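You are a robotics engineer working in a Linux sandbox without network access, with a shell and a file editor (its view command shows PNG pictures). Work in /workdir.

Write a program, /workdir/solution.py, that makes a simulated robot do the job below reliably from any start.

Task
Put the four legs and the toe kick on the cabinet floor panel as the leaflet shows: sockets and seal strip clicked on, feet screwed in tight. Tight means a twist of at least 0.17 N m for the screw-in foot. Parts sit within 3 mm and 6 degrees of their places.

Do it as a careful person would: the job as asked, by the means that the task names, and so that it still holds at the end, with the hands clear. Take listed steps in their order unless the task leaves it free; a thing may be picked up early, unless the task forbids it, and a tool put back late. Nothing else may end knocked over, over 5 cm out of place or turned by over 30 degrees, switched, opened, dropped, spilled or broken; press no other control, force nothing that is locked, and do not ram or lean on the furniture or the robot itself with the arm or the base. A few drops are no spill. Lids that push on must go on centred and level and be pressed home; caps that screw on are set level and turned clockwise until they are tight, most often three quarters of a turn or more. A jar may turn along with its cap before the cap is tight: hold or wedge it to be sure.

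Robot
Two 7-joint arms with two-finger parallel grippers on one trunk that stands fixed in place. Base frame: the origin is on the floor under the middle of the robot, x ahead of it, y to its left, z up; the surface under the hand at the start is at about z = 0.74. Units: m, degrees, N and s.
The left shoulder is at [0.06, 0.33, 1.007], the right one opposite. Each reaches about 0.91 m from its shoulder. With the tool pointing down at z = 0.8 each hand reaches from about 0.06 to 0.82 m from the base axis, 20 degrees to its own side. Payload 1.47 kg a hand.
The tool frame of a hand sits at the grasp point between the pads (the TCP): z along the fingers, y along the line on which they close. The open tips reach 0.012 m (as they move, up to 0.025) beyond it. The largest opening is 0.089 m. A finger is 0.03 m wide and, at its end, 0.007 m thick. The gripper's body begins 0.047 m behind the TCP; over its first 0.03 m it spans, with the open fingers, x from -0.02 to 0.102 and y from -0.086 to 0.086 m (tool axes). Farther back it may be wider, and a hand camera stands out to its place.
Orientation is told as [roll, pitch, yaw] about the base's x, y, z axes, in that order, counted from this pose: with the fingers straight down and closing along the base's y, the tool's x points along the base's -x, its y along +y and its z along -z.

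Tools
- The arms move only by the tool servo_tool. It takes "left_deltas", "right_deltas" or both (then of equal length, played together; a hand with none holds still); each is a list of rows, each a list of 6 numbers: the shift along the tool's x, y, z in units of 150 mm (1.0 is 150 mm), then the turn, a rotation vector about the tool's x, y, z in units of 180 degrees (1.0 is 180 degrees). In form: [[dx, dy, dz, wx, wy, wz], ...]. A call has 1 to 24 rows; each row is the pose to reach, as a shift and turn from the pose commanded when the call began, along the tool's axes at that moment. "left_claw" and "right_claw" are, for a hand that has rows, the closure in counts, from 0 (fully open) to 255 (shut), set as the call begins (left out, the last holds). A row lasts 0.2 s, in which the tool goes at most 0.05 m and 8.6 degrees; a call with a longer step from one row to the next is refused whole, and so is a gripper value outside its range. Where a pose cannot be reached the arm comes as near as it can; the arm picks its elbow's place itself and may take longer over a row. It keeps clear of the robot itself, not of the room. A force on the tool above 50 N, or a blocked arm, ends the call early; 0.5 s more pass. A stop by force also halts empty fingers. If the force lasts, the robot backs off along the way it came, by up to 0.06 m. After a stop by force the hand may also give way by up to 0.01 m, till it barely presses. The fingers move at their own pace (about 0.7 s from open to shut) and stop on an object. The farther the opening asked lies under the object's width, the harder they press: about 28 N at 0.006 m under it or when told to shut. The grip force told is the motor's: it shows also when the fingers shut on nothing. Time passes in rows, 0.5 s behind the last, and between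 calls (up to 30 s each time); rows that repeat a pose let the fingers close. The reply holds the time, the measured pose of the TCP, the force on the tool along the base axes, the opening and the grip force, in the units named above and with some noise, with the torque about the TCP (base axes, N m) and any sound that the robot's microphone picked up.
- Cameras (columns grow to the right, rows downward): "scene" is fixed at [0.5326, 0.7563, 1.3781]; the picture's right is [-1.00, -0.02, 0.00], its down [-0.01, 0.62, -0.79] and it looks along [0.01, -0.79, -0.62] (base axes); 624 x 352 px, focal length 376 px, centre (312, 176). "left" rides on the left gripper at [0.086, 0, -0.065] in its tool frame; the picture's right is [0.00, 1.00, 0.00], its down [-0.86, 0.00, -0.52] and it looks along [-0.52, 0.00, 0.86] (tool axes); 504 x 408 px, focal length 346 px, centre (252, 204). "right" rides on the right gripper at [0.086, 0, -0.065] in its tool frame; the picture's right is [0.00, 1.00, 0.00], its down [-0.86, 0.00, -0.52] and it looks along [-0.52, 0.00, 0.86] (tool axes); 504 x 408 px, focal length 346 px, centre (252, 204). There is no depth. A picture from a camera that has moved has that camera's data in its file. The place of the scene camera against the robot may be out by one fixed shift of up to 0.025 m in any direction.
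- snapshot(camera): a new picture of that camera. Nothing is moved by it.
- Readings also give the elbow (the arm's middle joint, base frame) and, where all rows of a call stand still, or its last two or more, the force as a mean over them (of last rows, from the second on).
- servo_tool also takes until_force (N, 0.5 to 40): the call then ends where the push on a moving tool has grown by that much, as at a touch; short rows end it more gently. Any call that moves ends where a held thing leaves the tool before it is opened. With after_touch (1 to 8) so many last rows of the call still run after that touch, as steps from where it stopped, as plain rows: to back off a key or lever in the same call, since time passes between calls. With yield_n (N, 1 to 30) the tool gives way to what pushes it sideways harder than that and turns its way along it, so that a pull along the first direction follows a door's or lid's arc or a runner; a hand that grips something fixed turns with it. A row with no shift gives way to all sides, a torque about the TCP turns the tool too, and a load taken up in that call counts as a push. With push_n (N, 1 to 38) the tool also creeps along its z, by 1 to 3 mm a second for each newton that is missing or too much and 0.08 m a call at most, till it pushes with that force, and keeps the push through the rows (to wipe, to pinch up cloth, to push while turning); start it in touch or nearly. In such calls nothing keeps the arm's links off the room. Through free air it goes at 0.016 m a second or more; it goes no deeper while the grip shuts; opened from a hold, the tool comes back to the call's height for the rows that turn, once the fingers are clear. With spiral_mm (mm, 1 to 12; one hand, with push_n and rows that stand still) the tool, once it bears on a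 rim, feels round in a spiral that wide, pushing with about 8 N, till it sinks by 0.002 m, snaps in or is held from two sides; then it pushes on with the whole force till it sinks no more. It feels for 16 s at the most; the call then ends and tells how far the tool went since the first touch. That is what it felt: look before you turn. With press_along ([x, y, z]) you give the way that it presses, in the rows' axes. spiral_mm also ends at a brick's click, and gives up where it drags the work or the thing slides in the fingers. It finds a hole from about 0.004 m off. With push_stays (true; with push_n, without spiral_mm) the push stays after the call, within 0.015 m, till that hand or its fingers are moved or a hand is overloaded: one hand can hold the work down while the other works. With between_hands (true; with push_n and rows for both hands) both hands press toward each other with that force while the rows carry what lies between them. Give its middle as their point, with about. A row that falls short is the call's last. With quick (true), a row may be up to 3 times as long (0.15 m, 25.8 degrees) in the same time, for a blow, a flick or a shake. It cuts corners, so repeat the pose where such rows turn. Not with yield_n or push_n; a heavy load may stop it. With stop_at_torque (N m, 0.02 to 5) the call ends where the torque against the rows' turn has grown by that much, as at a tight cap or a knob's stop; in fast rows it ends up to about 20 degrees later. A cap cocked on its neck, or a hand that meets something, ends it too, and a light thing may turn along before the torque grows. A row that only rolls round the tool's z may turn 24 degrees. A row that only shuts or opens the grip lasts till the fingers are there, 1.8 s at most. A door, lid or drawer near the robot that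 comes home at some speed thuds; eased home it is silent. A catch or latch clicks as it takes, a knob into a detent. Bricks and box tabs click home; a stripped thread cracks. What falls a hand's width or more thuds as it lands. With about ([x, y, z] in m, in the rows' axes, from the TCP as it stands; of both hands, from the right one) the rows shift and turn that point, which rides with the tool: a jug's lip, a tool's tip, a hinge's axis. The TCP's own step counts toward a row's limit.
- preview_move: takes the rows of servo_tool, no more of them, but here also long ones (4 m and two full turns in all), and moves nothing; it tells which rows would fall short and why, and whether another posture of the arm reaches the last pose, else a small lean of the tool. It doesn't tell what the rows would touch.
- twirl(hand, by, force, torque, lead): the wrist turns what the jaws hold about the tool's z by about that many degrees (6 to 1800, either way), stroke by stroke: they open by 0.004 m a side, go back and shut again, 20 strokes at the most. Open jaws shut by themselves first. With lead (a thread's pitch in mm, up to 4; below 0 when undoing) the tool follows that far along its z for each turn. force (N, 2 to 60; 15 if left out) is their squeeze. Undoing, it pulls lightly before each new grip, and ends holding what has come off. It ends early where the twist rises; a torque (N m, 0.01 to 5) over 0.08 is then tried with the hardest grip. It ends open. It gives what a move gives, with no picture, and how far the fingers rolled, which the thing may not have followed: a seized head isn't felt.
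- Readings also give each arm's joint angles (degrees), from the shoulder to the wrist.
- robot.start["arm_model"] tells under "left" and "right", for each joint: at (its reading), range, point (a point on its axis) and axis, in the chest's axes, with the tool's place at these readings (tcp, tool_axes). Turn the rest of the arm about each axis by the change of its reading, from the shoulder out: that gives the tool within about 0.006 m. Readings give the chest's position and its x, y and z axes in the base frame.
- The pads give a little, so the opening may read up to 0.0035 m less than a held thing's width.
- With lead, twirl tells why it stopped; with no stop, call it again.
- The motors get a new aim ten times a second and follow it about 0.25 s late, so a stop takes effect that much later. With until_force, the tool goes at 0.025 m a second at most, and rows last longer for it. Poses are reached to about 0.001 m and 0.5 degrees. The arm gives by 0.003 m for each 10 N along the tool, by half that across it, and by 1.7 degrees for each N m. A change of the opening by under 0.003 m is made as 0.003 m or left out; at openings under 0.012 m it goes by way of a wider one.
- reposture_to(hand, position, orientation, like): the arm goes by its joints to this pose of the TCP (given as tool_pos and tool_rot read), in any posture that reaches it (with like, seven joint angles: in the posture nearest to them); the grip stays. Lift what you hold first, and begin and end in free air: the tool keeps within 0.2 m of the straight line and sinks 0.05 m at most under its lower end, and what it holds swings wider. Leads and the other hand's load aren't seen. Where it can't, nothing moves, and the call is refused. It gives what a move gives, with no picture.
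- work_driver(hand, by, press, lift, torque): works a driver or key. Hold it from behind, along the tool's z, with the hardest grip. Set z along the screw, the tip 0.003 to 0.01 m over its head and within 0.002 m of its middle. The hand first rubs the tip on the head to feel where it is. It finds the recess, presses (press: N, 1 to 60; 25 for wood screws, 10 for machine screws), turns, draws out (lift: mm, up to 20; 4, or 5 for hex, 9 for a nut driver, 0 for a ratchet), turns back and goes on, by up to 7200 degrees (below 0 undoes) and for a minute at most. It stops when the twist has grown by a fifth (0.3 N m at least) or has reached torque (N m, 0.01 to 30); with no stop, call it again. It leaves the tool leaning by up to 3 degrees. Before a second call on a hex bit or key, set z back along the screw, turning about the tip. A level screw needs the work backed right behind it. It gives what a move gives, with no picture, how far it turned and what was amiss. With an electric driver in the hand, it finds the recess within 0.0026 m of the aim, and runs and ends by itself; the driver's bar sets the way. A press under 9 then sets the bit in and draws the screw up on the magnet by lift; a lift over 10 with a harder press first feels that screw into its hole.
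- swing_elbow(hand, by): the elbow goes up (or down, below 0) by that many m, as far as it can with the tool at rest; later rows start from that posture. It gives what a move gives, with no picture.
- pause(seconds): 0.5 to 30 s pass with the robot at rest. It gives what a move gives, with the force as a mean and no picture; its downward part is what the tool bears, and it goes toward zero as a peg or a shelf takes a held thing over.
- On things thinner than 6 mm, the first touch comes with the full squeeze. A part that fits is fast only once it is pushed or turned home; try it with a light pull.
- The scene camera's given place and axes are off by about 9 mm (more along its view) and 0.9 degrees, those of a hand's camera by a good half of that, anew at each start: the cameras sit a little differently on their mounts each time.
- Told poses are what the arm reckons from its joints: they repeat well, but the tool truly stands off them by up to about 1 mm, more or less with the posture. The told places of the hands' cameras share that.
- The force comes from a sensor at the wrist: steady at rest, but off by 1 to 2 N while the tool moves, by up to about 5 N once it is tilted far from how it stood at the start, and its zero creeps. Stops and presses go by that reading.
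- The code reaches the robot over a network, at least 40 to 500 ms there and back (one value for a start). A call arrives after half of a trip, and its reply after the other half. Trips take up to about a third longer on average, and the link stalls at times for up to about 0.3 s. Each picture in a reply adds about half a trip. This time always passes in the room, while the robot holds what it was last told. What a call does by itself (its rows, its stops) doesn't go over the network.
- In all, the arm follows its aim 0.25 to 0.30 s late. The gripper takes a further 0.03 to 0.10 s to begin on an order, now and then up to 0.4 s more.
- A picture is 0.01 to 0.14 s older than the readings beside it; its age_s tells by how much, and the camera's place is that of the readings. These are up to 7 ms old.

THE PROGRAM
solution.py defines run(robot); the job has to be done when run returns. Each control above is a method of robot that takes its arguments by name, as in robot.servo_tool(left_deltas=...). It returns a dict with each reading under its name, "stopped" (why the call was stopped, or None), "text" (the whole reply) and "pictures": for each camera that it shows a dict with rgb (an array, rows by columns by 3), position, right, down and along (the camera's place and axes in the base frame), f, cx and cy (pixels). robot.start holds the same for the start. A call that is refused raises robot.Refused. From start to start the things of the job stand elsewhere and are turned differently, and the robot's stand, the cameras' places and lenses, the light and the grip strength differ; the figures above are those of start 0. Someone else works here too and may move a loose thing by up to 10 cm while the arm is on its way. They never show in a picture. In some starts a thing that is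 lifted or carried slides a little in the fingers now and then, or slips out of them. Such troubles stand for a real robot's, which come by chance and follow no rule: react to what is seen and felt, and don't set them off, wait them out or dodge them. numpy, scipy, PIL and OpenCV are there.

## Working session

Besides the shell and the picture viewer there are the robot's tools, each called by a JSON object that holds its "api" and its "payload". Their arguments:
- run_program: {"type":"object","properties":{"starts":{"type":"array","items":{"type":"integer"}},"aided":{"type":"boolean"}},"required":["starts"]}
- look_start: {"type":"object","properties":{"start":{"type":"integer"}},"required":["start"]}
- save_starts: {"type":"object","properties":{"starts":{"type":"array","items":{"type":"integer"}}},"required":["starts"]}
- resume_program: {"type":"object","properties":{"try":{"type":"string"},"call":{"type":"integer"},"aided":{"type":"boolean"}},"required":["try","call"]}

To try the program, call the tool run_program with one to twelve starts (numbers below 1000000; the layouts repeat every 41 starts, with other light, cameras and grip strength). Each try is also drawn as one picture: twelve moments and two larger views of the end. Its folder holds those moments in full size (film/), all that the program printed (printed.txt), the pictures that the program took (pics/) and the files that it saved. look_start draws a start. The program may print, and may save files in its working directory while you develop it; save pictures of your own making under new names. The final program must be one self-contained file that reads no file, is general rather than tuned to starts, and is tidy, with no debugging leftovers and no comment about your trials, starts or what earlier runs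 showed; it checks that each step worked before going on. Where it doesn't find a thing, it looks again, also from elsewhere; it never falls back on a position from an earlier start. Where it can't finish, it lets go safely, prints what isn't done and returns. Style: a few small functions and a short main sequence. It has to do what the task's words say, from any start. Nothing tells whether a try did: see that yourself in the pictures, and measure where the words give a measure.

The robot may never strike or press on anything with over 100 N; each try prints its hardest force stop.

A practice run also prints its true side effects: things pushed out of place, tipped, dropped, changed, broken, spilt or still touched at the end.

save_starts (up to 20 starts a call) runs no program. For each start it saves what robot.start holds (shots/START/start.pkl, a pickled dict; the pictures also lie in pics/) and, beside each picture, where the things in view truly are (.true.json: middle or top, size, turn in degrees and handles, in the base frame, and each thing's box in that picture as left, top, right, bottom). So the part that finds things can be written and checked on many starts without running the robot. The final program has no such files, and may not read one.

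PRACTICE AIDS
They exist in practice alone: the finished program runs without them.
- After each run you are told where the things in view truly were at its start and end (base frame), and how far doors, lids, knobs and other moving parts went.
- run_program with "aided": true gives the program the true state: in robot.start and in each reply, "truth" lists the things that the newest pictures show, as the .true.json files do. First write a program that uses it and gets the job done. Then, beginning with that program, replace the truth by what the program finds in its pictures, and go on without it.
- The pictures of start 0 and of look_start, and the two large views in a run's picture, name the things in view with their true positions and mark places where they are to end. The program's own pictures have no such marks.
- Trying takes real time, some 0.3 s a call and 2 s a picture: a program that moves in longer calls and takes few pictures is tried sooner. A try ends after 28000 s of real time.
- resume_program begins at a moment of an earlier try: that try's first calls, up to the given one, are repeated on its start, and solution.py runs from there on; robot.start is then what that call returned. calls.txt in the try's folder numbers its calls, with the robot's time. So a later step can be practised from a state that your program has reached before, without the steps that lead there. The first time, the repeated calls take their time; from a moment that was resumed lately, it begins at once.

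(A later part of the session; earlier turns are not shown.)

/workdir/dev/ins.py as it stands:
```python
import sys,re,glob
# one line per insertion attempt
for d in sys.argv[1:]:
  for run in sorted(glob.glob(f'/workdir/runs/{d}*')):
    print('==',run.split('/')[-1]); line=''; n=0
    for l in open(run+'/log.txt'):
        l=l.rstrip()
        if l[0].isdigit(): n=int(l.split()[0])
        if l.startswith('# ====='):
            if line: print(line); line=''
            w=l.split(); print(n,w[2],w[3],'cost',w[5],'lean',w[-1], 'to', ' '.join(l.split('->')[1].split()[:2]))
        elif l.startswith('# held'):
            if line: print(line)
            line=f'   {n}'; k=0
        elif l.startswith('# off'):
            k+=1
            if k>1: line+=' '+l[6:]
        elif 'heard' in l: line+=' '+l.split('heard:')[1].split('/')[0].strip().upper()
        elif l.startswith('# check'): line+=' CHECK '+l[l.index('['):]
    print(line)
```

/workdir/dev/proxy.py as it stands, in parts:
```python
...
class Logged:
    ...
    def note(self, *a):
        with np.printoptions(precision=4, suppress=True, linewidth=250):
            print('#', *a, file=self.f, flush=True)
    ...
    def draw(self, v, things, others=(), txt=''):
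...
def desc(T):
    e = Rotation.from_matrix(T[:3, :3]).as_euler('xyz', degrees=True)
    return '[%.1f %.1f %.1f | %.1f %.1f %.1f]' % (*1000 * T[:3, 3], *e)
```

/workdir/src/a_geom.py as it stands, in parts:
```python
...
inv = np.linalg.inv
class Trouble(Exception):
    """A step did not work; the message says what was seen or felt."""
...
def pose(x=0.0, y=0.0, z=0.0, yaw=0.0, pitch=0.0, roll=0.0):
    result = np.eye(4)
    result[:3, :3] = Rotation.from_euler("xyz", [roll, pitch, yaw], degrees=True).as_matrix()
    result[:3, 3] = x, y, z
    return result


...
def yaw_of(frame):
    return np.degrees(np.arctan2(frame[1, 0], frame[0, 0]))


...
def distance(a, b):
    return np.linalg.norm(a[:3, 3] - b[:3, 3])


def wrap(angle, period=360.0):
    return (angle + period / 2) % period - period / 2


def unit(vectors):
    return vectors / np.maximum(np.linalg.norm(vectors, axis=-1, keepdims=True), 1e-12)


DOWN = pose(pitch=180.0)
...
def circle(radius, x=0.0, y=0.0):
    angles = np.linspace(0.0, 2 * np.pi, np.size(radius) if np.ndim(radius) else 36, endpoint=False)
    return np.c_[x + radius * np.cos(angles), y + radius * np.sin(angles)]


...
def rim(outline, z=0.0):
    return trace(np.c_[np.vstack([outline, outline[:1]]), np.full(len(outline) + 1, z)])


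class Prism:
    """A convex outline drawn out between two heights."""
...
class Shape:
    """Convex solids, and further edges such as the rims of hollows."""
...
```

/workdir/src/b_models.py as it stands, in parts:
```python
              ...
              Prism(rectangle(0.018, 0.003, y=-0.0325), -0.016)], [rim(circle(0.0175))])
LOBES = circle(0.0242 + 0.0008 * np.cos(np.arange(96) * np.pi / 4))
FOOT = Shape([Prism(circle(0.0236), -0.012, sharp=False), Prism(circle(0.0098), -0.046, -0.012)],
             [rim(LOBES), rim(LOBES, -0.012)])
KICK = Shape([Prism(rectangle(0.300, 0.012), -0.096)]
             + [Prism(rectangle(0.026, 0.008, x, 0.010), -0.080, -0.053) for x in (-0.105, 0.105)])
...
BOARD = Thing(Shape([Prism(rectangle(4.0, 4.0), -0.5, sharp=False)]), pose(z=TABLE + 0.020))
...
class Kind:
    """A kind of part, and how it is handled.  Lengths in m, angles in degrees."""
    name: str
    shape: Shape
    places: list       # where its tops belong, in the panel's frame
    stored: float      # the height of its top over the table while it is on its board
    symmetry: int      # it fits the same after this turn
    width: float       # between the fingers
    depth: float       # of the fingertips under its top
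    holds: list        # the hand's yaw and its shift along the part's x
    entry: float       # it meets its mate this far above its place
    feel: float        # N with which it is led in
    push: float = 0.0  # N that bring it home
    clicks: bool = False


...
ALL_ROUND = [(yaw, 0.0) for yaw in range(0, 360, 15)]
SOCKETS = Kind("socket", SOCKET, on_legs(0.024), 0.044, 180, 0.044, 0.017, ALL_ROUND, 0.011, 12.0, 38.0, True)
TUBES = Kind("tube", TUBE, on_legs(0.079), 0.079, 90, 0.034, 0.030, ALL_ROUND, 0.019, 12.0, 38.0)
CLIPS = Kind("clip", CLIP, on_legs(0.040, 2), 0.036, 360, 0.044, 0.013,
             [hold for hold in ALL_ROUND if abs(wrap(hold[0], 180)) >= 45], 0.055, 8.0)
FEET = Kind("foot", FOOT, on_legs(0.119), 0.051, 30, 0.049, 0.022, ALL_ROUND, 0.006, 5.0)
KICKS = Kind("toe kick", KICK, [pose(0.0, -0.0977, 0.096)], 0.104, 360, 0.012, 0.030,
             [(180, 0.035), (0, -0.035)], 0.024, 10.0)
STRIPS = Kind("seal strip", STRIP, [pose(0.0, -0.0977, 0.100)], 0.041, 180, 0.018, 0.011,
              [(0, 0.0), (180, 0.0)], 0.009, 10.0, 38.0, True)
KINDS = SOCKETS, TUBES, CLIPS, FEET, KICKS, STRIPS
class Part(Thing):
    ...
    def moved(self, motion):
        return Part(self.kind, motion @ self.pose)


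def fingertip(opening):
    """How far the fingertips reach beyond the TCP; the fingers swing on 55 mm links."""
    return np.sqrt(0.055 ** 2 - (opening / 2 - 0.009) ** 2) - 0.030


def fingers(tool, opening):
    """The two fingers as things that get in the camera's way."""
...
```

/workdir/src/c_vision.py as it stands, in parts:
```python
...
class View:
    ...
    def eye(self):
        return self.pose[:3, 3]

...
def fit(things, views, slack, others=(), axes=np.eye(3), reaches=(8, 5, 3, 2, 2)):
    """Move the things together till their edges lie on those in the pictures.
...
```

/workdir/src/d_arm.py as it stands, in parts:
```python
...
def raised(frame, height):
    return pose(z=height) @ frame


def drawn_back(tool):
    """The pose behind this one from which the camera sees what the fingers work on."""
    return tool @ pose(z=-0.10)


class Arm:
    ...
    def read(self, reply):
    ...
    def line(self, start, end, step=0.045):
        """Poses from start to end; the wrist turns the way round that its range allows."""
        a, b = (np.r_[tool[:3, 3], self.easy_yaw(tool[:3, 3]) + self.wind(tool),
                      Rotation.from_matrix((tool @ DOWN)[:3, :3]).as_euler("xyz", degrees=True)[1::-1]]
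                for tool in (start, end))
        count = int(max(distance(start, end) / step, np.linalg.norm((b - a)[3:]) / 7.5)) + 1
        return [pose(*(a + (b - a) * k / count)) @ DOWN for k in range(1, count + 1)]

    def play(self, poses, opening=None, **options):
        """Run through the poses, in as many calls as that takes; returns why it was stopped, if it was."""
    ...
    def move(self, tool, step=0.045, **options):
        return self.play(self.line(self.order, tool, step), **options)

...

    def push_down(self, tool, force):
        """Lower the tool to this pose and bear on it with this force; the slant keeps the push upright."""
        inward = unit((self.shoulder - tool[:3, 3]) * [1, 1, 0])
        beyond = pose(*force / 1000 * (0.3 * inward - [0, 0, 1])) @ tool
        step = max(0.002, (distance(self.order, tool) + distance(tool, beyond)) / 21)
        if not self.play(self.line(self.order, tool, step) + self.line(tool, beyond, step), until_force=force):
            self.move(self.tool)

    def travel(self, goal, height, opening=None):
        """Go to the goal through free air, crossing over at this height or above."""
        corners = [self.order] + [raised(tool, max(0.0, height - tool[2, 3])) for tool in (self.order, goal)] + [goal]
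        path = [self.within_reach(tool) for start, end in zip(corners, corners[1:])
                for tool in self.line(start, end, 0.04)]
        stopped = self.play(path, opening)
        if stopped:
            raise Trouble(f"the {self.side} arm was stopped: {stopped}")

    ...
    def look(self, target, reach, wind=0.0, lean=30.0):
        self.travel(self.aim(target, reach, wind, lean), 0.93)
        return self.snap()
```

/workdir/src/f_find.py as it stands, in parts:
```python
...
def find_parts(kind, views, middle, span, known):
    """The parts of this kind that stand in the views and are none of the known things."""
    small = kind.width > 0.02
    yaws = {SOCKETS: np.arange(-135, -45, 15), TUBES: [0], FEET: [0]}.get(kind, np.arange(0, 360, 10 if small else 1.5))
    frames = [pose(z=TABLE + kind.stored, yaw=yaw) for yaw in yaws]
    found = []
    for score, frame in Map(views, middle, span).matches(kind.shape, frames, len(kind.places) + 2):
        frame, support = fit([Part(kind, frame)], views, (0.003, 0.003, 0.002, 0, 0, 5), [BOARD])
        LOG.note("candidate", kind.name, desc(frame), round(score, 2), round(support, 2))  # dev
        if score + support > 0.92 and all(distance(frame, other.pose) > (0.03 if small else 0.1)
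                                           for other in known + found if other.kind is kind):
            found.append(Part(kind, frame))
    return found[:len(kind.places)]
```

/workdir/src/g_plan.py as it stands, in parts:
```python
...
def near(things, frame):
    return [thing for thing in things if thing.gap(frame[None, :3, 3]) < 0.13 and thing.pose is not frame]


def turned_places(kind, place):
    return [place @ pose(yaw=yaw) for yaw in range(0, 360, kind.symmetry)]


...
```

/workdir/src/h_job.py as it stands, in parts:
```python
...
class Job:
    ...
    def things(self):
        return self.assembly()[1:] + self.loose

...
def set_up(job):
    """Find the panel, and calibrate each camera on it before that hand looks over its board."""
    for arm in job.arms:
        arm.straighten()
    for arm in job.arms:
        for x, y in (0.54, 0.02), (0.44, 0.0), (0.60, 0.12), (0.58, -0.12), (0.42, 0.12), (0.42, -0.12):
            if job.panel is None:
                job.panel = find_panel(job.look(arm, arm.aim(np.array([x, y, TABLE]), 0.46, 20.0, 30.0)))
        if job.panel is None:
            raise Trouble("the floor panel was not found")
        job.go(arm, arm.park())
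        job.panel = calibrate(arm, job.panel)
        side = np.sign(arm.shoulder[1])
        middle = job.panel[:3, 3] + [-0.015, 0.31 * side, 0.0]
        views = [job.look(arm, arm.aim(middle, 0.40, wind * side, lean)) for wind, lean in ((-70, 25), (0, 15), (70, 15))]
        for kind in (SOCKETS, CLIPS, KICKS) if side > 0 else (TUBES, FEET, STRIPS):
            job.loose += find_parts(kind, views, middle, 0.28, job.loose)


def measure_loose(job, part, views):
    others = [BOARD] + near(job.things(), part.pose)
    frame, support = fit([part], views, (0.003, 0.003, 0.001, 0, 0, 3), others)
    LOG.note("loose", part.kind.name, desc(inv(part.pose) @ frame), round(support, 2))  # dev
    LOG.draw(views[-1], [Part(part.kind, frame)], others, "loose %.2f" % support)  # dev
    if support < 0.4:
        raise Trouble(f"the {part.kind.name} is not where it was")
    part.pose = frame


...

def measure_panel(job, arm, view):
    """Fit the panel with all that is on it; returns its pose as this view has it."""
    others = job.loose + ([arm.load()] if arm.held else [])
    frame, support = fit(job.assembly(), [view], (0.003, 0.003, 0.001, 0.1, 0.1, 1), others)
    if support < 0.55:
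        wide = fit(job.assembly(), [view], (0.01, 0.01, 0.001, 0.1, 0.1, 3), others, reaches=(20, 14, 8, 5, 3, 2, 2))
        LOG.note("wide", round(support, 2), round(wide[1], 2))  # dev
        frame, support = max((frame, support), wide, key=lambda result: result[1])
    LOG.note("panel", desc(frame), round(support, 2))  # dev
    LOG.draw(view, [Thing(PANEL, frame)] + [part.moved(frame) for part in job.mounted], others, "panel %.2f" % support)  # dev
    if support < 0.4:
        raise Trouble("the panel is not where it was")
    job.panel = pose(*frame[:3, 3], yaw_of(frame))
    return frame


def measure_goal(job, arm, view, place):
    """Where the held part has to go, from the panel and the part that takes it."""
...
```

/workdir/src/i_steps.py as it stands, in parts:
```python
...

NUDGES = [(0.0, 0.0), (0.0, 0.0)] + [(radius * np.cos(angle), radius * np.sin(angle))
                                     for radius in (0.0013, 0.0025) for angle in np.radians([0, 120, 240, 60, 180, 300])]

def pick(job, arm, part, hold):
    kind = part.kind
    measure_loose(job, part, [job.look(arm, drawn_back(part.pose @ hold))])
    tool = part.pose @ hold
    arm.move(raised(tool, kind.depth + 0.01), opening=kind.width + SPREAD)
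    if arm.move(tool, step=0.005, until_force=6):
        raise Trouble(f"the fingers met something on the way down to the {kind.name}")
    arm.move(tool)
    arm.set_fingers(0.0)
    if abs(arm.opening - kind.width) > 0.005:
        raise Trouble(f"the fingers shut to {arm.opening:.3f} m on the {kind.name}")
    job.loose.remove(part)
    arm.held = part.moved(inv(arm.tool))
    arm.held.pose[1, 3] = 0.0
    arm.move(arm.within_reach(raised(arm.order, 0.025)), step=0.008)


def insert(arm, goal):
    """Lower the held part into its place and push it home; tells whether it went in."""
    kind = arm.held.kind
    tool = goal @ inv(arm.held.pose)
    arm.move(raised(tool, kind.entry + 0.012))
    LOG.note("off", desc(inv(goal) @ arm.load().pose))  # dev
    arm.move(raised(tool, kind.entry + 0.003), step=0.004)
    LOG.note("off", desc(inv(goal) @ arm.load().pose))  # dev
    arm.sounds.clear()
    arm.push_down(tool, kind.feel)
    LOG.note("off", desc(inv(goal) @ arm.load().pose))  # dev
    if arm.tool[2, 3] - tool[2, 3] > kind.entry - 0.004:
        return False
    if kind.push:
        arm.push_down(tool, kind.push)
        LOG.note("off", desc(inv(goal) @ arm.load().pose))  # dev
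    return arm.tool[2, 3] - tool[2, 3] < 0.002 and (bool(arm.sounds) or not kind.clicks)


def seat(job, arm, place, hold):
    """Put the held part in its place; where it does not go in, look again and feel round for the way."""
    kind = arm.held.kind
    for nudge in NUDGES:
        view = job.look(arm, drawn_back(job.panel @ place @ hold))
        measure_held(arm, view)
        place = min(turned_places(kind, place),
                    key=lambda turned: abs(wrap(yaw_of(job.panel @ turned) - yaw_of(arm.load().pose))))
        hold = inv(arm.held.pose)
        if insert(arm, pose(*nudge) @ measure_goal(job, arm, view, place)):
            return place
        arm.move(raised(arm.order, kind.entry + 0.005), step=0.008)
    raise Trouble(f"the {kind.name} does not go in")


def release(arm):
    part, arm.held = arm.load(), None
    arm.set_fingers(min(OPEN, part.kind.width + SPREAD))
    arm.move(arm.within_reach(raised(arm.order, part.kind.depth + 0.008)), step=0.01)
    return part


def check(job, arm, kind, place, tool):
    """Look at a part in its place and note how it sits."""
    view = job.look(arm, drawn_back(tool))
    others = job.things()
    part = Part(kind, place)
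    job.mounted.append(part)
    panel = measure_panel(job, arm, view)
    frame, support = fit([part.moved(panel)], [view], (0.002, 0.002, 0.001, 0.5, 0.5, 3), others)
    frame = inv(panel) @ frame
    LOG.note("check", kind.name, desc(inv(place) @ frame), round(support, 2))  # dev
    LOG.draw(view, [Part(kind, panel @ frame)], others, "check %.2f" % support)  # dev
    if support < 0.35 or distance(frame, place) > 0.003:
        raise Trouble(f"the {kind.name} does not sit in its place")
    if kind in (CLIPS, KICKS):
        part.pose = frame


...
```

View /workdir/dev/m.png

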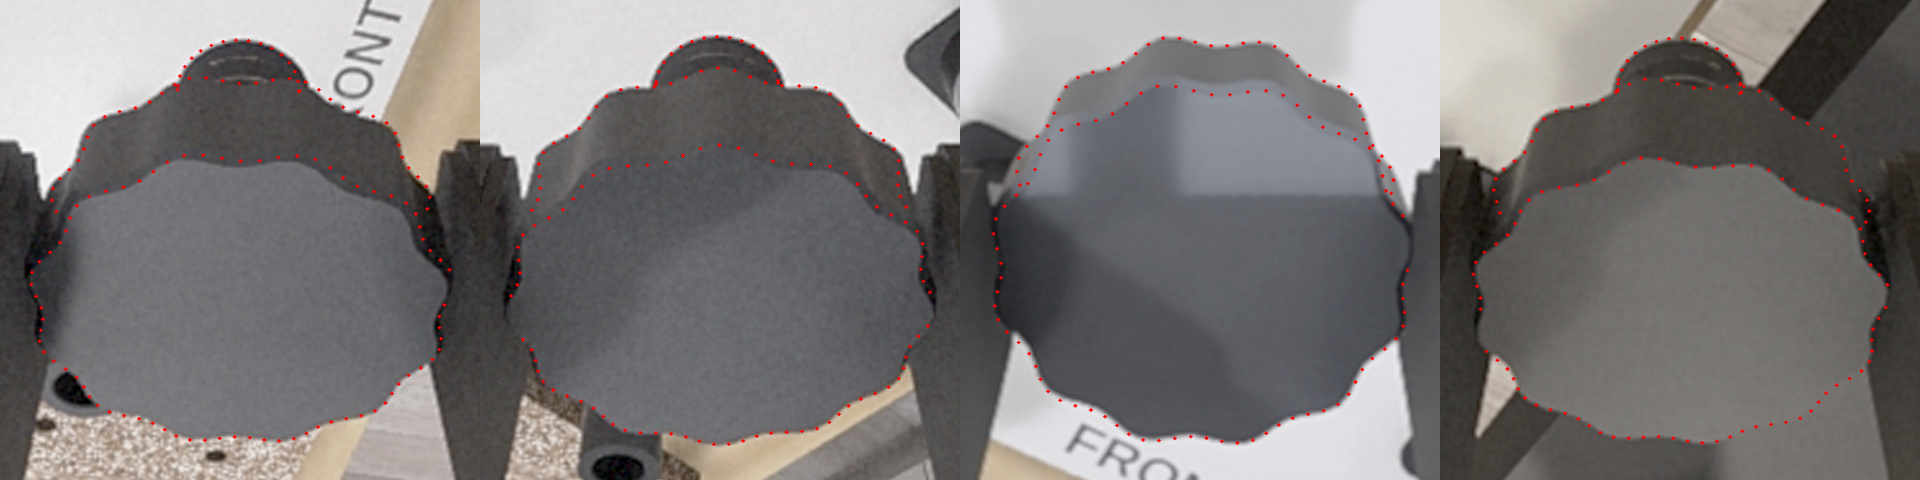

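```bash
cd /workdir; python3 - <<'EOF'
p='src/b_models.py'; s=open(p).read()
s=s.replace('''LOBES = circle(0.0242 + 0.0008 * np.cos(np.arange(96) * np.pi / 4))
FOOT = Shape([Prism(circle(0.0236), -0.012, sharp=False), Prism(circle(0.0098), -0.046, -0.012)],
             [rim(LOBES), rim(LOBES, -0.012)])
''','''LOBES = circle(0.0243 + 0.0007 * np.cos(np.arange(96) * np.pi / 4))
FOOT = Shape([Prism(circle(0.0238), -0.0145, sharp=False), Prism(circle(0.0098), -0.045, -0.0145)],
             [rim(LOBES), rim(LOBES, -0.0145)])
''')
s=s.replace('''    push: float = 0.0  # N that bring it home
    clicks: bool = False
''','''    fits: str = "loose"  # or "tight", or "clicks"
    spins: tuple = (0,)  # turns to try where its outline hardly tells them apart
''')
s=s.replace('0.011, 12.0, 38.0, True)','0.011, 10.0, "clicks")').replace('0.019, 12.0, 38.0)','0.019, 10.0, "tight", (0, 30, 60))')
s=s.replace("0.055, 8.0)","0.055, 5.0)").replace("0.006, 5.0)","0.006, 5.0, spins=(0, 10, 20))").replace("0.024, 10.0)",'0.024, 4.0, "tight")').replace('0.009, 10.0, 38.0, True)','0.009, 5.0, "clicks")')
open(p,'w').write(s)

p='src/d_arm.py'; s=open(p).read()
old=s[s.index("    def push_down(self"):s.index("    def travel(self")]
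new='''    def bearing(self, tool, force):
        """The pose to ask for so that a tool that is held up here bears straight down with about this force."""
        inward = unit((self.shoulder - tool[:3, 3]) * [1, 1, 0])
        return pose(*force / 1500 * (0.33 * inward - [0, 0, 1])) @ tool

    def push_down(self, tool, force):
        """Lower the tool to this pose and push there, till it meets this force."""
        beyond = self.bearing(tool, 1.25 * force)
        step = max(0.002, (distance(self.order, tool) + distance(tool, beyond)) / 21)
        if not self.play(self.line(self.order, tool, step) + self.line(tool, beyond, step), until_force=force):
            self.move(self.tool)

    def rub(self, tool, force, radius):
        """Bear down at this pose and go round in a small circle, so that a chamfer can lead the part in."""
        middle = self.bearing(tool, force)
        ring = [pose(*point) @ middle for point in circle(np.full(12, radius))]
        self.play([middle] + ring + ring[:4] + [middle] * 2)
        self.move(pose(*tool[:2, 3], self.tool[2, 3]) @ pose(*-tool[:3, 3]) @ tool)

'''
s=s.replace(old,new)
open(p,'w').write(s)

p='src/h_job.py'; s=open(p).read()
old=s[s.index("def measure_loose("):s.index("def measure_panel(")]
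new='''def best_fit(part, frames, views, slack, others=(), axes=np.eye(3)):
    """The best of the fits that start at these poses; other turns of the part have to be clearly better."""
    fits = [(*fit([Part(part.kind, frame @ pose(yaw=spin))], views, slack, others, axes), spin)
            for frame in frames for spin in part.kind.spins]
    return max(fits, key=lambda result: result[1] - 0.05 * bool(result[2]))[:2]


def measure_loose(job, part, views):
    others = [BOARD] + near(job.things(), part.pose)
    frame, support = best_fit(part, [part.pose], views, (0.003, 0.003, 0.001, 0, 0, 3), others)
    LOG.note("loose", part.kind.name, desc(inv(part.pose) @ frame), round(support, 2))  # dev
    LOG.draw(views[-1], [Part(part.kind, frame)], others, "loose %.2f" % support)  # dev
    if support < 0.4:
        raise Trouble(f"the {part.kind.name} is not where it was")
    part.pose = frame


def measure_held(arm, view):
    """Fit the held part, which may have slid or turned between the fingers."""
    kind, load = arm.held.kind, arm.load()
    slack, axes = (0.002, 0.001, 0.002, 0.5, 2, 2), arm.tool[:3, :3]
    frame, support = best_fit(load, [load.pose, raised(load.pose, -0.003)], [view], slack, axes=axes)
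    if support < 0.6:
        grasp = arm.tool @ pose(z=fingertip(kind.width) - kind.depth / 2)
        starts = [grasp @ pose(x, 0.0, z, pitch=pitch) @ inv(grasp) @ load.pose for x in (-0.005, 0.0, 0.005)
                  for z in np.arange(-0.008, kind.depth, 0.004) for pitch in (-16, -8, 0, 8, 16)]
        wide = best_fit(load, starts, [view], slack, axes=axes)
        LOG.note("held-wide", round(support, 2), round(wide[1], 2), desc(inv(frame) @ wide[0]))  # dev
        if wide[1] > support + 0.05:
            frame, support = wide
    LOG.note("held", kind.name, "in tool", desc(inv(arm.tool) @ frame @ DOWN), "moved", desc(inv(load.pose) @ frame), round(support, 2))  # dev
    LOG.draw(view, [Part(kind, frame)], [], "held %.2f" % support)  # dev
    if support < 0.35:
        raise Trouble(f"the {kind.name} is not seen between the fingers")
    arm.held.pose = inv(arm.tool) @ frame


'''
s=s.replace(old,new)
open(p,'w').write(s)

p='src/f_find.py'; s=open(p).read()
s=s.replace("TUBES: [0], FEET: [0]}","TUBES: [0], FEET: [0, 10, 20]}")
s=s.replace('''    return found[:len(kind.places)]
''','''    return found[:len(kind.places)]


def turn_with_row(tubes):
    """The square ends of the tubes are hidden in their board; they lie along the row that the tubes form."""
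    ways = np.array([np.degrees(np.arctan2(*(a.pose - b.pose)[1::-1, 3])) for a, b in itertools.combinations(tubes, 2)])
    if len(ways):
        yaw = min(ways, key=lambda way: np.abs(wrap(ways - way, 90)).sum())
        for tube in tubes:
            tube.pose = pose(*tube.pose[:3, 3], yaw)
''')
open(p,'w').write(s)
p='src/h_job.py'; s=open(p).read()
s=s.replace('''            job.loose += find_parts(kind, views, middle, 0.28, job.loose)
''','''            job.loose += find_parts(kind, views, middle, 0.28, job.loose)
    turn_with_row([part for part in job.loose if part.kind is TUBES])
''')
open(p,'w').write(s)

p='src/i_steps.py'; s=open(p).read()
old=s[s.index("NUDGES = "):s.index("def pick(")]
s=s.replace(old,"")
old=s[s.index("def insert("):s.index("def release(")]
new='''def insert(arm, goal):
    """Lower the held part into its place and push it home; tells whether it went in."""
    kind = arm.held.kind
    tool = goal @ inv(arm.held.pose)

    def gap():
        LOG.note("off", desc(inv(goal) @ arm.load().pose))  # dev
        return arm.tool[2, 3] - tool[2, 3]

    def home():
        return bool(arm.sounds) if kind.fits == "clicks" else gap() < 0.0012

    arm.move(raised(tool, kind.entry + 0.012))
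    arm.move(raised(tool, kind.entry + 0.003), step=0.004)
    gap()  # dev
    arm.sounds.clear()
    arm.push_down(raised(tool, kind.entry - 0.006), kind.feel)
    for radius in (0.0015, 0.0025, 0.0035):
        if gap() < kind.entry - 0.004:
            break
        arm.rub(raised(tool, gap()), kind.feel, radius)
    if gap() > kind.entry - 0.004:
        return False
    tool = pose(*(arm.tool - tool)[:2, 3]) @ tool
    for force in (kind.feel,) if kind.fits == "loose" else (20.0, 29.0, 38.0):
        arm.push_down(tool, force)
        if home():
            return gap() < 0.002
    return False


def seat(job, arm, place, hold):
    """Put the held part in its place; where it does not go in, look again and try anew."""
    kind = arm.held.kind
    for _ in range(4):
        view = job.look(arm, drawn_back(job.panel @ place @ hold))
        measure_held(arm, view)
        place = min(turned_places(kind, place),
                    key=lambda turned: abs(wrap(yaw_of(job.panel @ turned) - yaw_of(arm.load().pose))))
        hold = inv(arm.held.pose)
        if insert(arm, measure_goal(job, arm, view, place)):
            return place
        arm.move(raised(arm.order, kind.entry + 0.005), step=0.008)
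    raise Trouble(f"the {kind.name} does not go in")


'''
s=s.replace(old,new)
s=s.replace('''    frame, support = fit([part.moved(panel)], [view], (0.002, 0.002, 0.001, 0.5, 0.5, 3), others)
''','''    frame, support = best_fit(part, [panel @ place], [view], (0.002, 0.002, 0.001, 0.5, 0.5, 3), others)
''')
s=s.replace("if kind in (CLIPS, KICKS):","if kind in (CLIPS, FEET, KICKS):")
open(p,'w').write(s)
EOF
sed -i "s/        elif l.startswith('# held'):/        elif l.startswith('# held '):/; s/if k>1: line+=' '+l\[6:\]/o=l[6:].split('|')[0].strip()+']'\n            if not line.endswith(o): line+=' '+o/" dev/ins.py
sed -i "s/        elif 'heard' in l:/        elif 'blocked' in l: line+=' BLOCKED'\n        elif 'heard' in l:/" dev/ins.py
dev/build.sh
```

```text
1085 solution.py
```

{"api": "run_program", "payload": {"starts": [0,1,3,6,9,20]}}

```text
start 0: the program ran to its end; ended at 1390 s after 638 calls; force stops 0; side effects: none; picture: runs/015_start0/film.png
truly, at the start (base frame, m): cabinet floor panel middle [0.589, -0.009, 0.749], turned -92.0 degrees; leg tube middle [0.458, -0.227, 0.782], turned -90.0 degrees; leg tube middle [0.536, -0.227, 0.782], turned -90.0 degrees; leg tube middle [0.614, -0.227, 0.782], turned -90.0 degrees; leg tube middle [0.692, -0.227, 0.782], turned -90.0 degrees; toe kick clip middle [0.663, 0.303, 0.768], turned -94.0 degrees; toe kick clip middle [0.657, 0.214, 0.768], turned -94.0 degrees; toe kick middle [0.58, 0.387, 0.796], turned 176.0 degrees; leg socket middle [0.463, 0.318, 0.766], turned -94.0 degrees; screw-in foot middle [0.458, -0.307, 0.768], turned -90.0 degrees; leg socket middle [0.456, 0.228, 0.766], turned -94.0 degrees; screw-in foot middle [0.536, -0.307, 0.768], turned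 -90.0 degrees; leg socket middle [0.554, 0.311, 0.766], turned -94.0 degrees; screw-in foot middle [0.614, -0.307, 0.768], turned -90.0 degrees; leg socket middle [0.548, 0.221, 0.766], turned -94.0 degrees; screw-in foot middle [0.692, -0.307, 0.768], turned -90.0 degrees
truly, at the end (base frame, m): cabinet floor panel middle [0.591, -0.01, 0.749], turned -92.0 degrees; leg tube middle [0.694, 0.092, 0.8], turned -3.0 degrees; leg tube middle [0.533, -0.114, 0.8], turned -93.0 degrees; leg tube middle [0.539, 0.096, 0.8], turned -2.0 degrees; leg tube middle [0.688, -0.118, 0.8], turned -93.0 degrees; toe kick clip middle [0.533, 0.096, 0.79], turned -90.0 degrees; toe kick clip middle [0.527, -0.114, 0.79], turned -90.0 degrees; toe kick middle [0.497, -0.009, 0.806], turned -92.0 degrees; leg socket middle [0.533, -0.114, 0.764], turned -92.0 degrees; screw-in foot middle [0.694, 0.092, 0.836], turned 174.0 degrees; leg socket middle [0.688, -0.118, 0.764], turned 88.0 degrees; screw-in foot middle [0.539, 0.096, 0.836], turned -96.0 degrees; leg socket middle [0.539, 0.096, 0.765], turned 88.0 degrees; screw-in foot middle [0.533, -0.114, 0.836], turned 49.0 degrees; leg socket middle [0.694, 0.092, 0.764], turned -92.0 degrees; screw-in foot middle [0.688, -0.118, 0.836], turned 82.0 degrees

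start 1: the program ran to its end; ended at 1534 s after 677 calls; force stops 2, the hardest at 50 N; side effects: none; picture: runs/015_start1/film.png
truly, at the start (base frame, m): cabinet floor panel middle [0.637, -0.001, 0.749], turned -90.0 degrees; leg tube middle [0.512, -0.217, 0.782], turned -93.0 degrees; leg tube middle [0.59, -0.221, 0.782], turned -93.0 degrees; leg tube middle [0.667, -0.225, 0.782], turned -93.0 degrees; leg tube middle [0.745, -0.229, 0.782], turned -93.0 degrees; toe kick clip middle [0.712, 0.32, 0.768], turned -101.0 degrees; toe kick clip middle [0.695, 0.232, 0.768], turned -101.0 degrees; toe kick middle [0.64, 0.413, 0.796], turned 169.0 degrees; leg socket middle [0.515, 0.359, 0.766], turned -101.0 degrees; screw-in foot middle [0.507, -0.296, 0.768], turned -93.0 degrees; leg socket middle [0.498, 0.271, 0.766], turned -101.0 degrees; screw-in foot middle [0.585, -0.301, 0.768], turned -93.0 degrees; leg socket middle [0.605, 0.341, 0.766], turned -101.0 degrees; screw-in foot middle [0.663, -0.305, 0.768], turned -93.0 degrees; leg socket middle [0.588, 0.253, 0.766], turned -101.0 degrees; screw-in foot middle [0.741, -0.309, 0.768], turned -93.0 degrees
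truly, at the end (base frame, m): cabinet floor panel middle [0.639, -0.001, 0.749], turned -90.0 degrees; leg tube middle [0.739, -0.106, 0.8], turned -91.0 degrees; leg tube middle [0.739, 0.104, 0.8], turned -1.0 degrees; leg tube middle [0.584, 0.104, 0.8], turned -1.0 degrees; leg tube middle [0.584, -0.106, 0.8], turned 180.0 degrees; toe kick clip middle [0.578, 0.104, 0.79], turned -91.0 degrees; toe kick clip middle [0.577, -0.106, 0.79], turned -90.0 degrees; toe kick middle [0.545, -0.001, 0.806], turned -91.0 degrees; leg socket middle [0.584, 0.104, 0.765], turned 90.0 degrees; screw-in foot middle [0.739, 0.104, 0.836], turned 168.0 degrees; leg socket middle [0.739, -0.106, 0.764], turned -90.0 degrees; screw-in foot middle [0.739, -0.106, 0.836], turned 145.0 degrees; leg socket middle [0.584, -0.106, 0.764], turned -90.0 degrees; screw-in foot middle [0.584, 0.104, 0.836], turned -96.0 degrees; leg socket middle [0.739, 0.104, 0.764], turned -90.0 degrees; screw-in foot middle [0.584, -0.106, 0.836], turned 118.0 degrees
Not finished: the right arm was stopped: stopped in row 5 (right hand): the held thing left the tool; the commanded pose is now the measured one

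start 3: the program ran to its end; ended at 1110 s after 569 calls; force stops 0; side effects: none; picture: runs/015_start3/film.png
truly, at the start (base frame, m): cabinet floor panel middle [0.422, -0.003, 0.749], turned -93.0 degrees; leg tube middle [0.304, -0.238, 0.782], turned -89.0 degrees; leg tube middle [0.382, -0.237, 0.782], turned -89.0 degrees; leg tube middle [0.46, -0.235, 0.782], turned -89.0 degrees; leg tube middle [0.538, -0.233, 0.782], turned -89.0 degrees; toe kick clip middle [0.488, 0.33, 0.768], turned -90.0 degrees; toe kick clip middle [0.489, 0.24, 0.768], turned -90.0 degrees; toe kick middle [0.398, 0.407, 0.796], turned -180.0 degrees; leg socket middle [0.287, 0.329, 0.766], turned -90.0 degrees; screw-in foot middle [0.306, -0.318, 0.768], turned -89.0 degrees; leg socket middle [0.288, 0.239, 0.766], turned -90.0 degrees; screw-in foot middle [0.384, -0.316, 0.768], turned -89.0 degrees; leg socket middle [0.379, 0.329, 0.766], turned -90.0 degrees; screw-in foot middle [0.462, -0.315, 0.768], turned -89.0 degrees; leg socket middle [0.38, 0.239, 0.766], turned -90.0 degrees; screw-in foot middle [0.54, -0.313, 0.768], turned -89.0 degrees
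truly, at the end (base frame, m): cabinet floor panel middle [0.422, -0.004, 0.749], turned -93.0 degrees; leg tube middle [0.372, 0.104, 0.8], turned 87.0 degrees; leg tube middle [0.362, -0.106, 0.8], turned -93.0 degrees; leg tube middle [0.516, -0.114, 0.8], turned -94.0 degrees; toe kick clip middle [0.356, -0.106, 0.79], turned -91.0 degrees; toe kick clip middle [0.366, 0.104, 0.79], turned -91.0 degrees; toe kick middle [0.328, -0.001, 0.806], turned -93.0 degrees; leg socket middle [0.516, -0.114, 0.765], turned -93.0 degrees; screw-in foot middle [0.362, -0.106, 0.836], turned 79.0 degrees; leg socket middle [0.361, -0.106, 0.764], turned 87.0 degrees; screw-in foot middle [0.516, -0.114, 0.836], turned 139.0 degrees; leg socket middle [0.372, 0.104, 0.764], turned -93.0 degrees; screw-in foot middle [0.372, 0.104, 0.836], turned -159.0 degrees; seal strip middle [0.323, -0.001, 0.853], turned 87.0 degrees; leg board middle [0.423, -0.314, 0.758], turned -89.0 degrees; socket board middle [0.399, 0.319, 0.75], turned -89.0 degrees

start 6: the program ran to its end; ended at 1103 s after 598 calls; force stops 0; side effects: none; picture: runs/015_start6/film.png
truly, at the start (base frame, m): cabinet floor panel middle [0.62, 0.0, 0.749], turned -90.0 degrees; leg tube middle [0.513, -0.218, 0.782], turned -92.0 degrees; leg tube middle [0.591, -0.221, 0.782], turned -92.0 degrees; leg tube middle [0.669, -0.224, 0.782], turned -92.0 degrees; leg tube middle [0.747, -0.227, 0.782], turned -92.0 degrees; toe kick clip middle [0.705, 0.33, 0.768], turned -83.0 degrees; toe kick clip middle [0.717, 0.24, 0.768], turned -83.0 degrees; toe kick middle [0.608, 0.395, 0.796], turned -173.0 degrees; leg socket middle [0.506, 0.305, 0.766], turned -83.0 degrees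; screw-in foot middle [0.51, -0.298, 0.768], turned -92.0 degrees; leg socket middle [0.517, 0.215, 0.766], turned -83.0 degrees; screw-in foot middle [0.588, -0.301, 0.768], turned -92.0 degrees; leg socket middle [0.597, 0.316, 0.766], turned -83.0 degrees; screw-in foot middle [0.666, -0.304, 0.768], turned -92.0 degrees; leg socket middle [0.609, 0.227, 0.766], turned -83.0 degrees; screw-in foot middle [0.744, -0.307, 0.768], turned -92.0 degrees
truly, at the end (base frame, m): cabinet floor panel middle [0.625, 0.0, 0.749], turned -91.0 degrees; leg tube middle [0.726, 0.104, 0.8], turned -2.0 degrees; leg tube middle [0.724, -0.106, 0.8], turned -91.0 degrees; leg tube middle [0.571, 0.105, 0.8], turned -1.0 degrees; leg tube middle [0.569, -0.105, 0.8], turned 179.0 degrees; toe kick clip middle [0.565, 0.106, 0.79], turned -92.0 degrees; toe kick clip middle [0.563, -0.104, 0.79], turned -92.0 degrees; toe kick middle [0.532, 0.002, 0.806], turned -91.0 degrees; leg socket middle [0.571, 0.105, 0.764], turned 89.0 degrees; screw-in foot middle [0.726, 0.104, 0.836], turned 170.0 degrees; leg socket middle [0.724, -0.106, 0.764], turned -91.0 degrees; screw-in foot middle [0.724, -0.106, 0.836], turned 145.0 degrees; leg socket middle [0.569, -0.105, 0.764], turned -91.0 degrees; screw-in foot middle [0.571, 0.105, 0.836], turned -95.0 degrees; leg socket middle [0.726, 0.104, 0.764], turned -91.0 degrees; screw-in foot middle [0.569, -0.105, 0.836], turned 115.0 degrees

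start 9: the program ran to its end; ended at 810 s after 389 calls; force stops 0; side effects: none; picture: runs/015_start9/film.png
truly, at the start (base frame, m): cabinet floor panel middle [0.583, 0.038, 0.749], turned -91.0 degrees; leg tube middle [0.457, -0.198, 0.782], turned -87.0 degrees; leg tube middle [0.535, -0.194, 0.782], turned -87.0 degrees; leg tube middle [0.612, -0.191, 0.782], turned -87.0 degrees; leg tube middle [0.69, -0.187, 0.782], turned -87.0 degrees; toe kick clip middle [0.647, 0.378, 0.768], turned -93.0 degrees; toe kick clip middle [0.642, 0.288, 0.768], turned -93.0 degrees; toe kick middle [0.562, 0.46, 0.796], turned 177.0 degrees; leg socket middle [0.446, 0.389, 0.766], turned -93.0 degrees; screw-in foot middle [0.461, -0.278, 0.768], turned -87.0 degrees; leg socket middle [0.441, 0.299, 0.766], turned -93.0 degrees; screw-in foot middle [0.539, -0.274, 0.768], turned -87.0 degrees; leg socket middle [0.538, 0.384, 0.766], turned -93.0 degrees; screw-in foot middle [0.616, -0.27, 0.768], turned -87.0 degrees; leg socket middle [0.533, 0.294, 0.766], turned -93.0 degrees; screw-in foot middle [0.694, -0.267, 0.768], turned -87.0 degrees
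truly, at the end (base frame, m): cabinet floor panel middle [0.584, 0.037, 0.749], turned -91.0 degrees; leg tube middle [0.683, -0.069, 0.8], turned 178.0 degrees; leg tube middle [0.686, 0.142, 0.8], turned -2.0 degrees; leg tube middle [0.53, 0.143, 0.8], turned -1.0 degrees; leg tube middle [0.528, -0.067, 0.8], turned 179.0 degrees; toe kick clip middle [0.524, 0.143, 0.79], turned -92.0 degrees; toe kick clip middle [0.522, -0.067, 0.79], turned -92.0 degrees; toe kick middle [0.562, 0.46, 0.796], turned 177.0 degrees; leg socket middle [0.528, -0.067, 0.764], turned -91.0 degrees; screw-in foot middle [0.686, 0.142, 0.836], turned -158.0 degrees; leg socket middle [0.683, -0.069, 0.765], turned -91.0 degrees; screw-in foot middle [0.539, -0.274, 0.768], turned -87.0 degrees; leg socket middle [0.686, 0.141, 0.765], turned 89.0 degrees; screw-in foot middle [0.616, -0.27, 0.768], turned -87.0 degrees; leg socket middle [0.531, 0.143, 0.764], turned -91.0 degrees; screw-in foot middle [0.683, -0.069, 0.836], turned 79.0 degrees
Not finished: the foot is not where it was

start 20: the program ran to its end; ended at 209 s after 107 calls; force stops 0; side effects: lg socket2 is still touched; picture: runs/015_start20/film.png
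truly, at the start (base frame, m): cabinet floor panel middle [0.389, 0.006, 0.749], turned 90.0 degrees; leg tube middle [0.313, -0.232, 0.782], turned -95.0 degrees; leg tube middle [0.391, -0.238, 0.782], turned -95.0 degrees; leg tube middle [0.468, -0.245, 0.782], turned -95.0 degrees; leg tube middle [0.546, -0.251, 0.782], turned -95.0 degrees; toe kick clip middle [0.53, 0.322, 0.768], turned -88.0 degrees; toe kick clip middle [0.533, 0.232, 0.768], turned -88.0 degrees; toe kick middle [0.439, 0.397, 0.796], turned -178.0 degrees; leg socket middle [0.329, 0.316, 0.766], turned -88.0 degrees; screw-in foot middle [0.306, -0.311, 0.768], turned -95.0 degrees; leg socket middle [0.332, 0.226, 0.766], turned -88.0 degrees; screw-in foot middle [0.384, -0.318, 0.768], turned -95.0 degrees; leg socket middle [0.421, 0.319, 0.766], turned -88.0 degrees; screw-in foot middle [0.462, -0.324, 0.768], turned -95.0 degrees; leg socket middle [0.424, 0.229, 0.766], turned -88.0 degrees; screw-in foot middle [0.539, -0.331, 0.768], turned -95.0 degrees
truly, at the end (base frame, m): cabinet floor panel middle [0.389, 0.006, 0.749], turned 90.0 degrees; leg tube middle [0.313, -0.232, 0.782], turned -95.0 degrees; leg tube middle [0.391, -0.238, 0.782], turned -95.0 degrees; toe kick clip middle [0.53, 0.322, 0.768], turned -88.0 degrees; toe kick middle [0.439, 0.397, 0.796], turned -178.0 degrees; leg socket middle [0.329, 0.316, 0.766], turned -88.0 degrees; screw-in foot middle [0.306, -0.311, 0.768], turned -95.0 degrees; leg socket middle [0.301, 0.479, 1.014], turned -136.0 degrees; screw-in foot middle [0.384, -0.318, 0.768], turned -95.0 degrees; leg socket middle [0.421, 0.319, 0.766], turned -88.0 degrees; leg socket middle [0.424, 0.229, 0.766], turned -88.0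 degrees; seal strip middle [0.416, -0.404, 0.774], turned -5.0 degrees; socket board middle [0.441, 0.31, 0.75], turned -88.0 degrees; leg board middle [0.423, -0.319, 0.758], turned -95.0 degrees
Not finished: the socket does not go in
```

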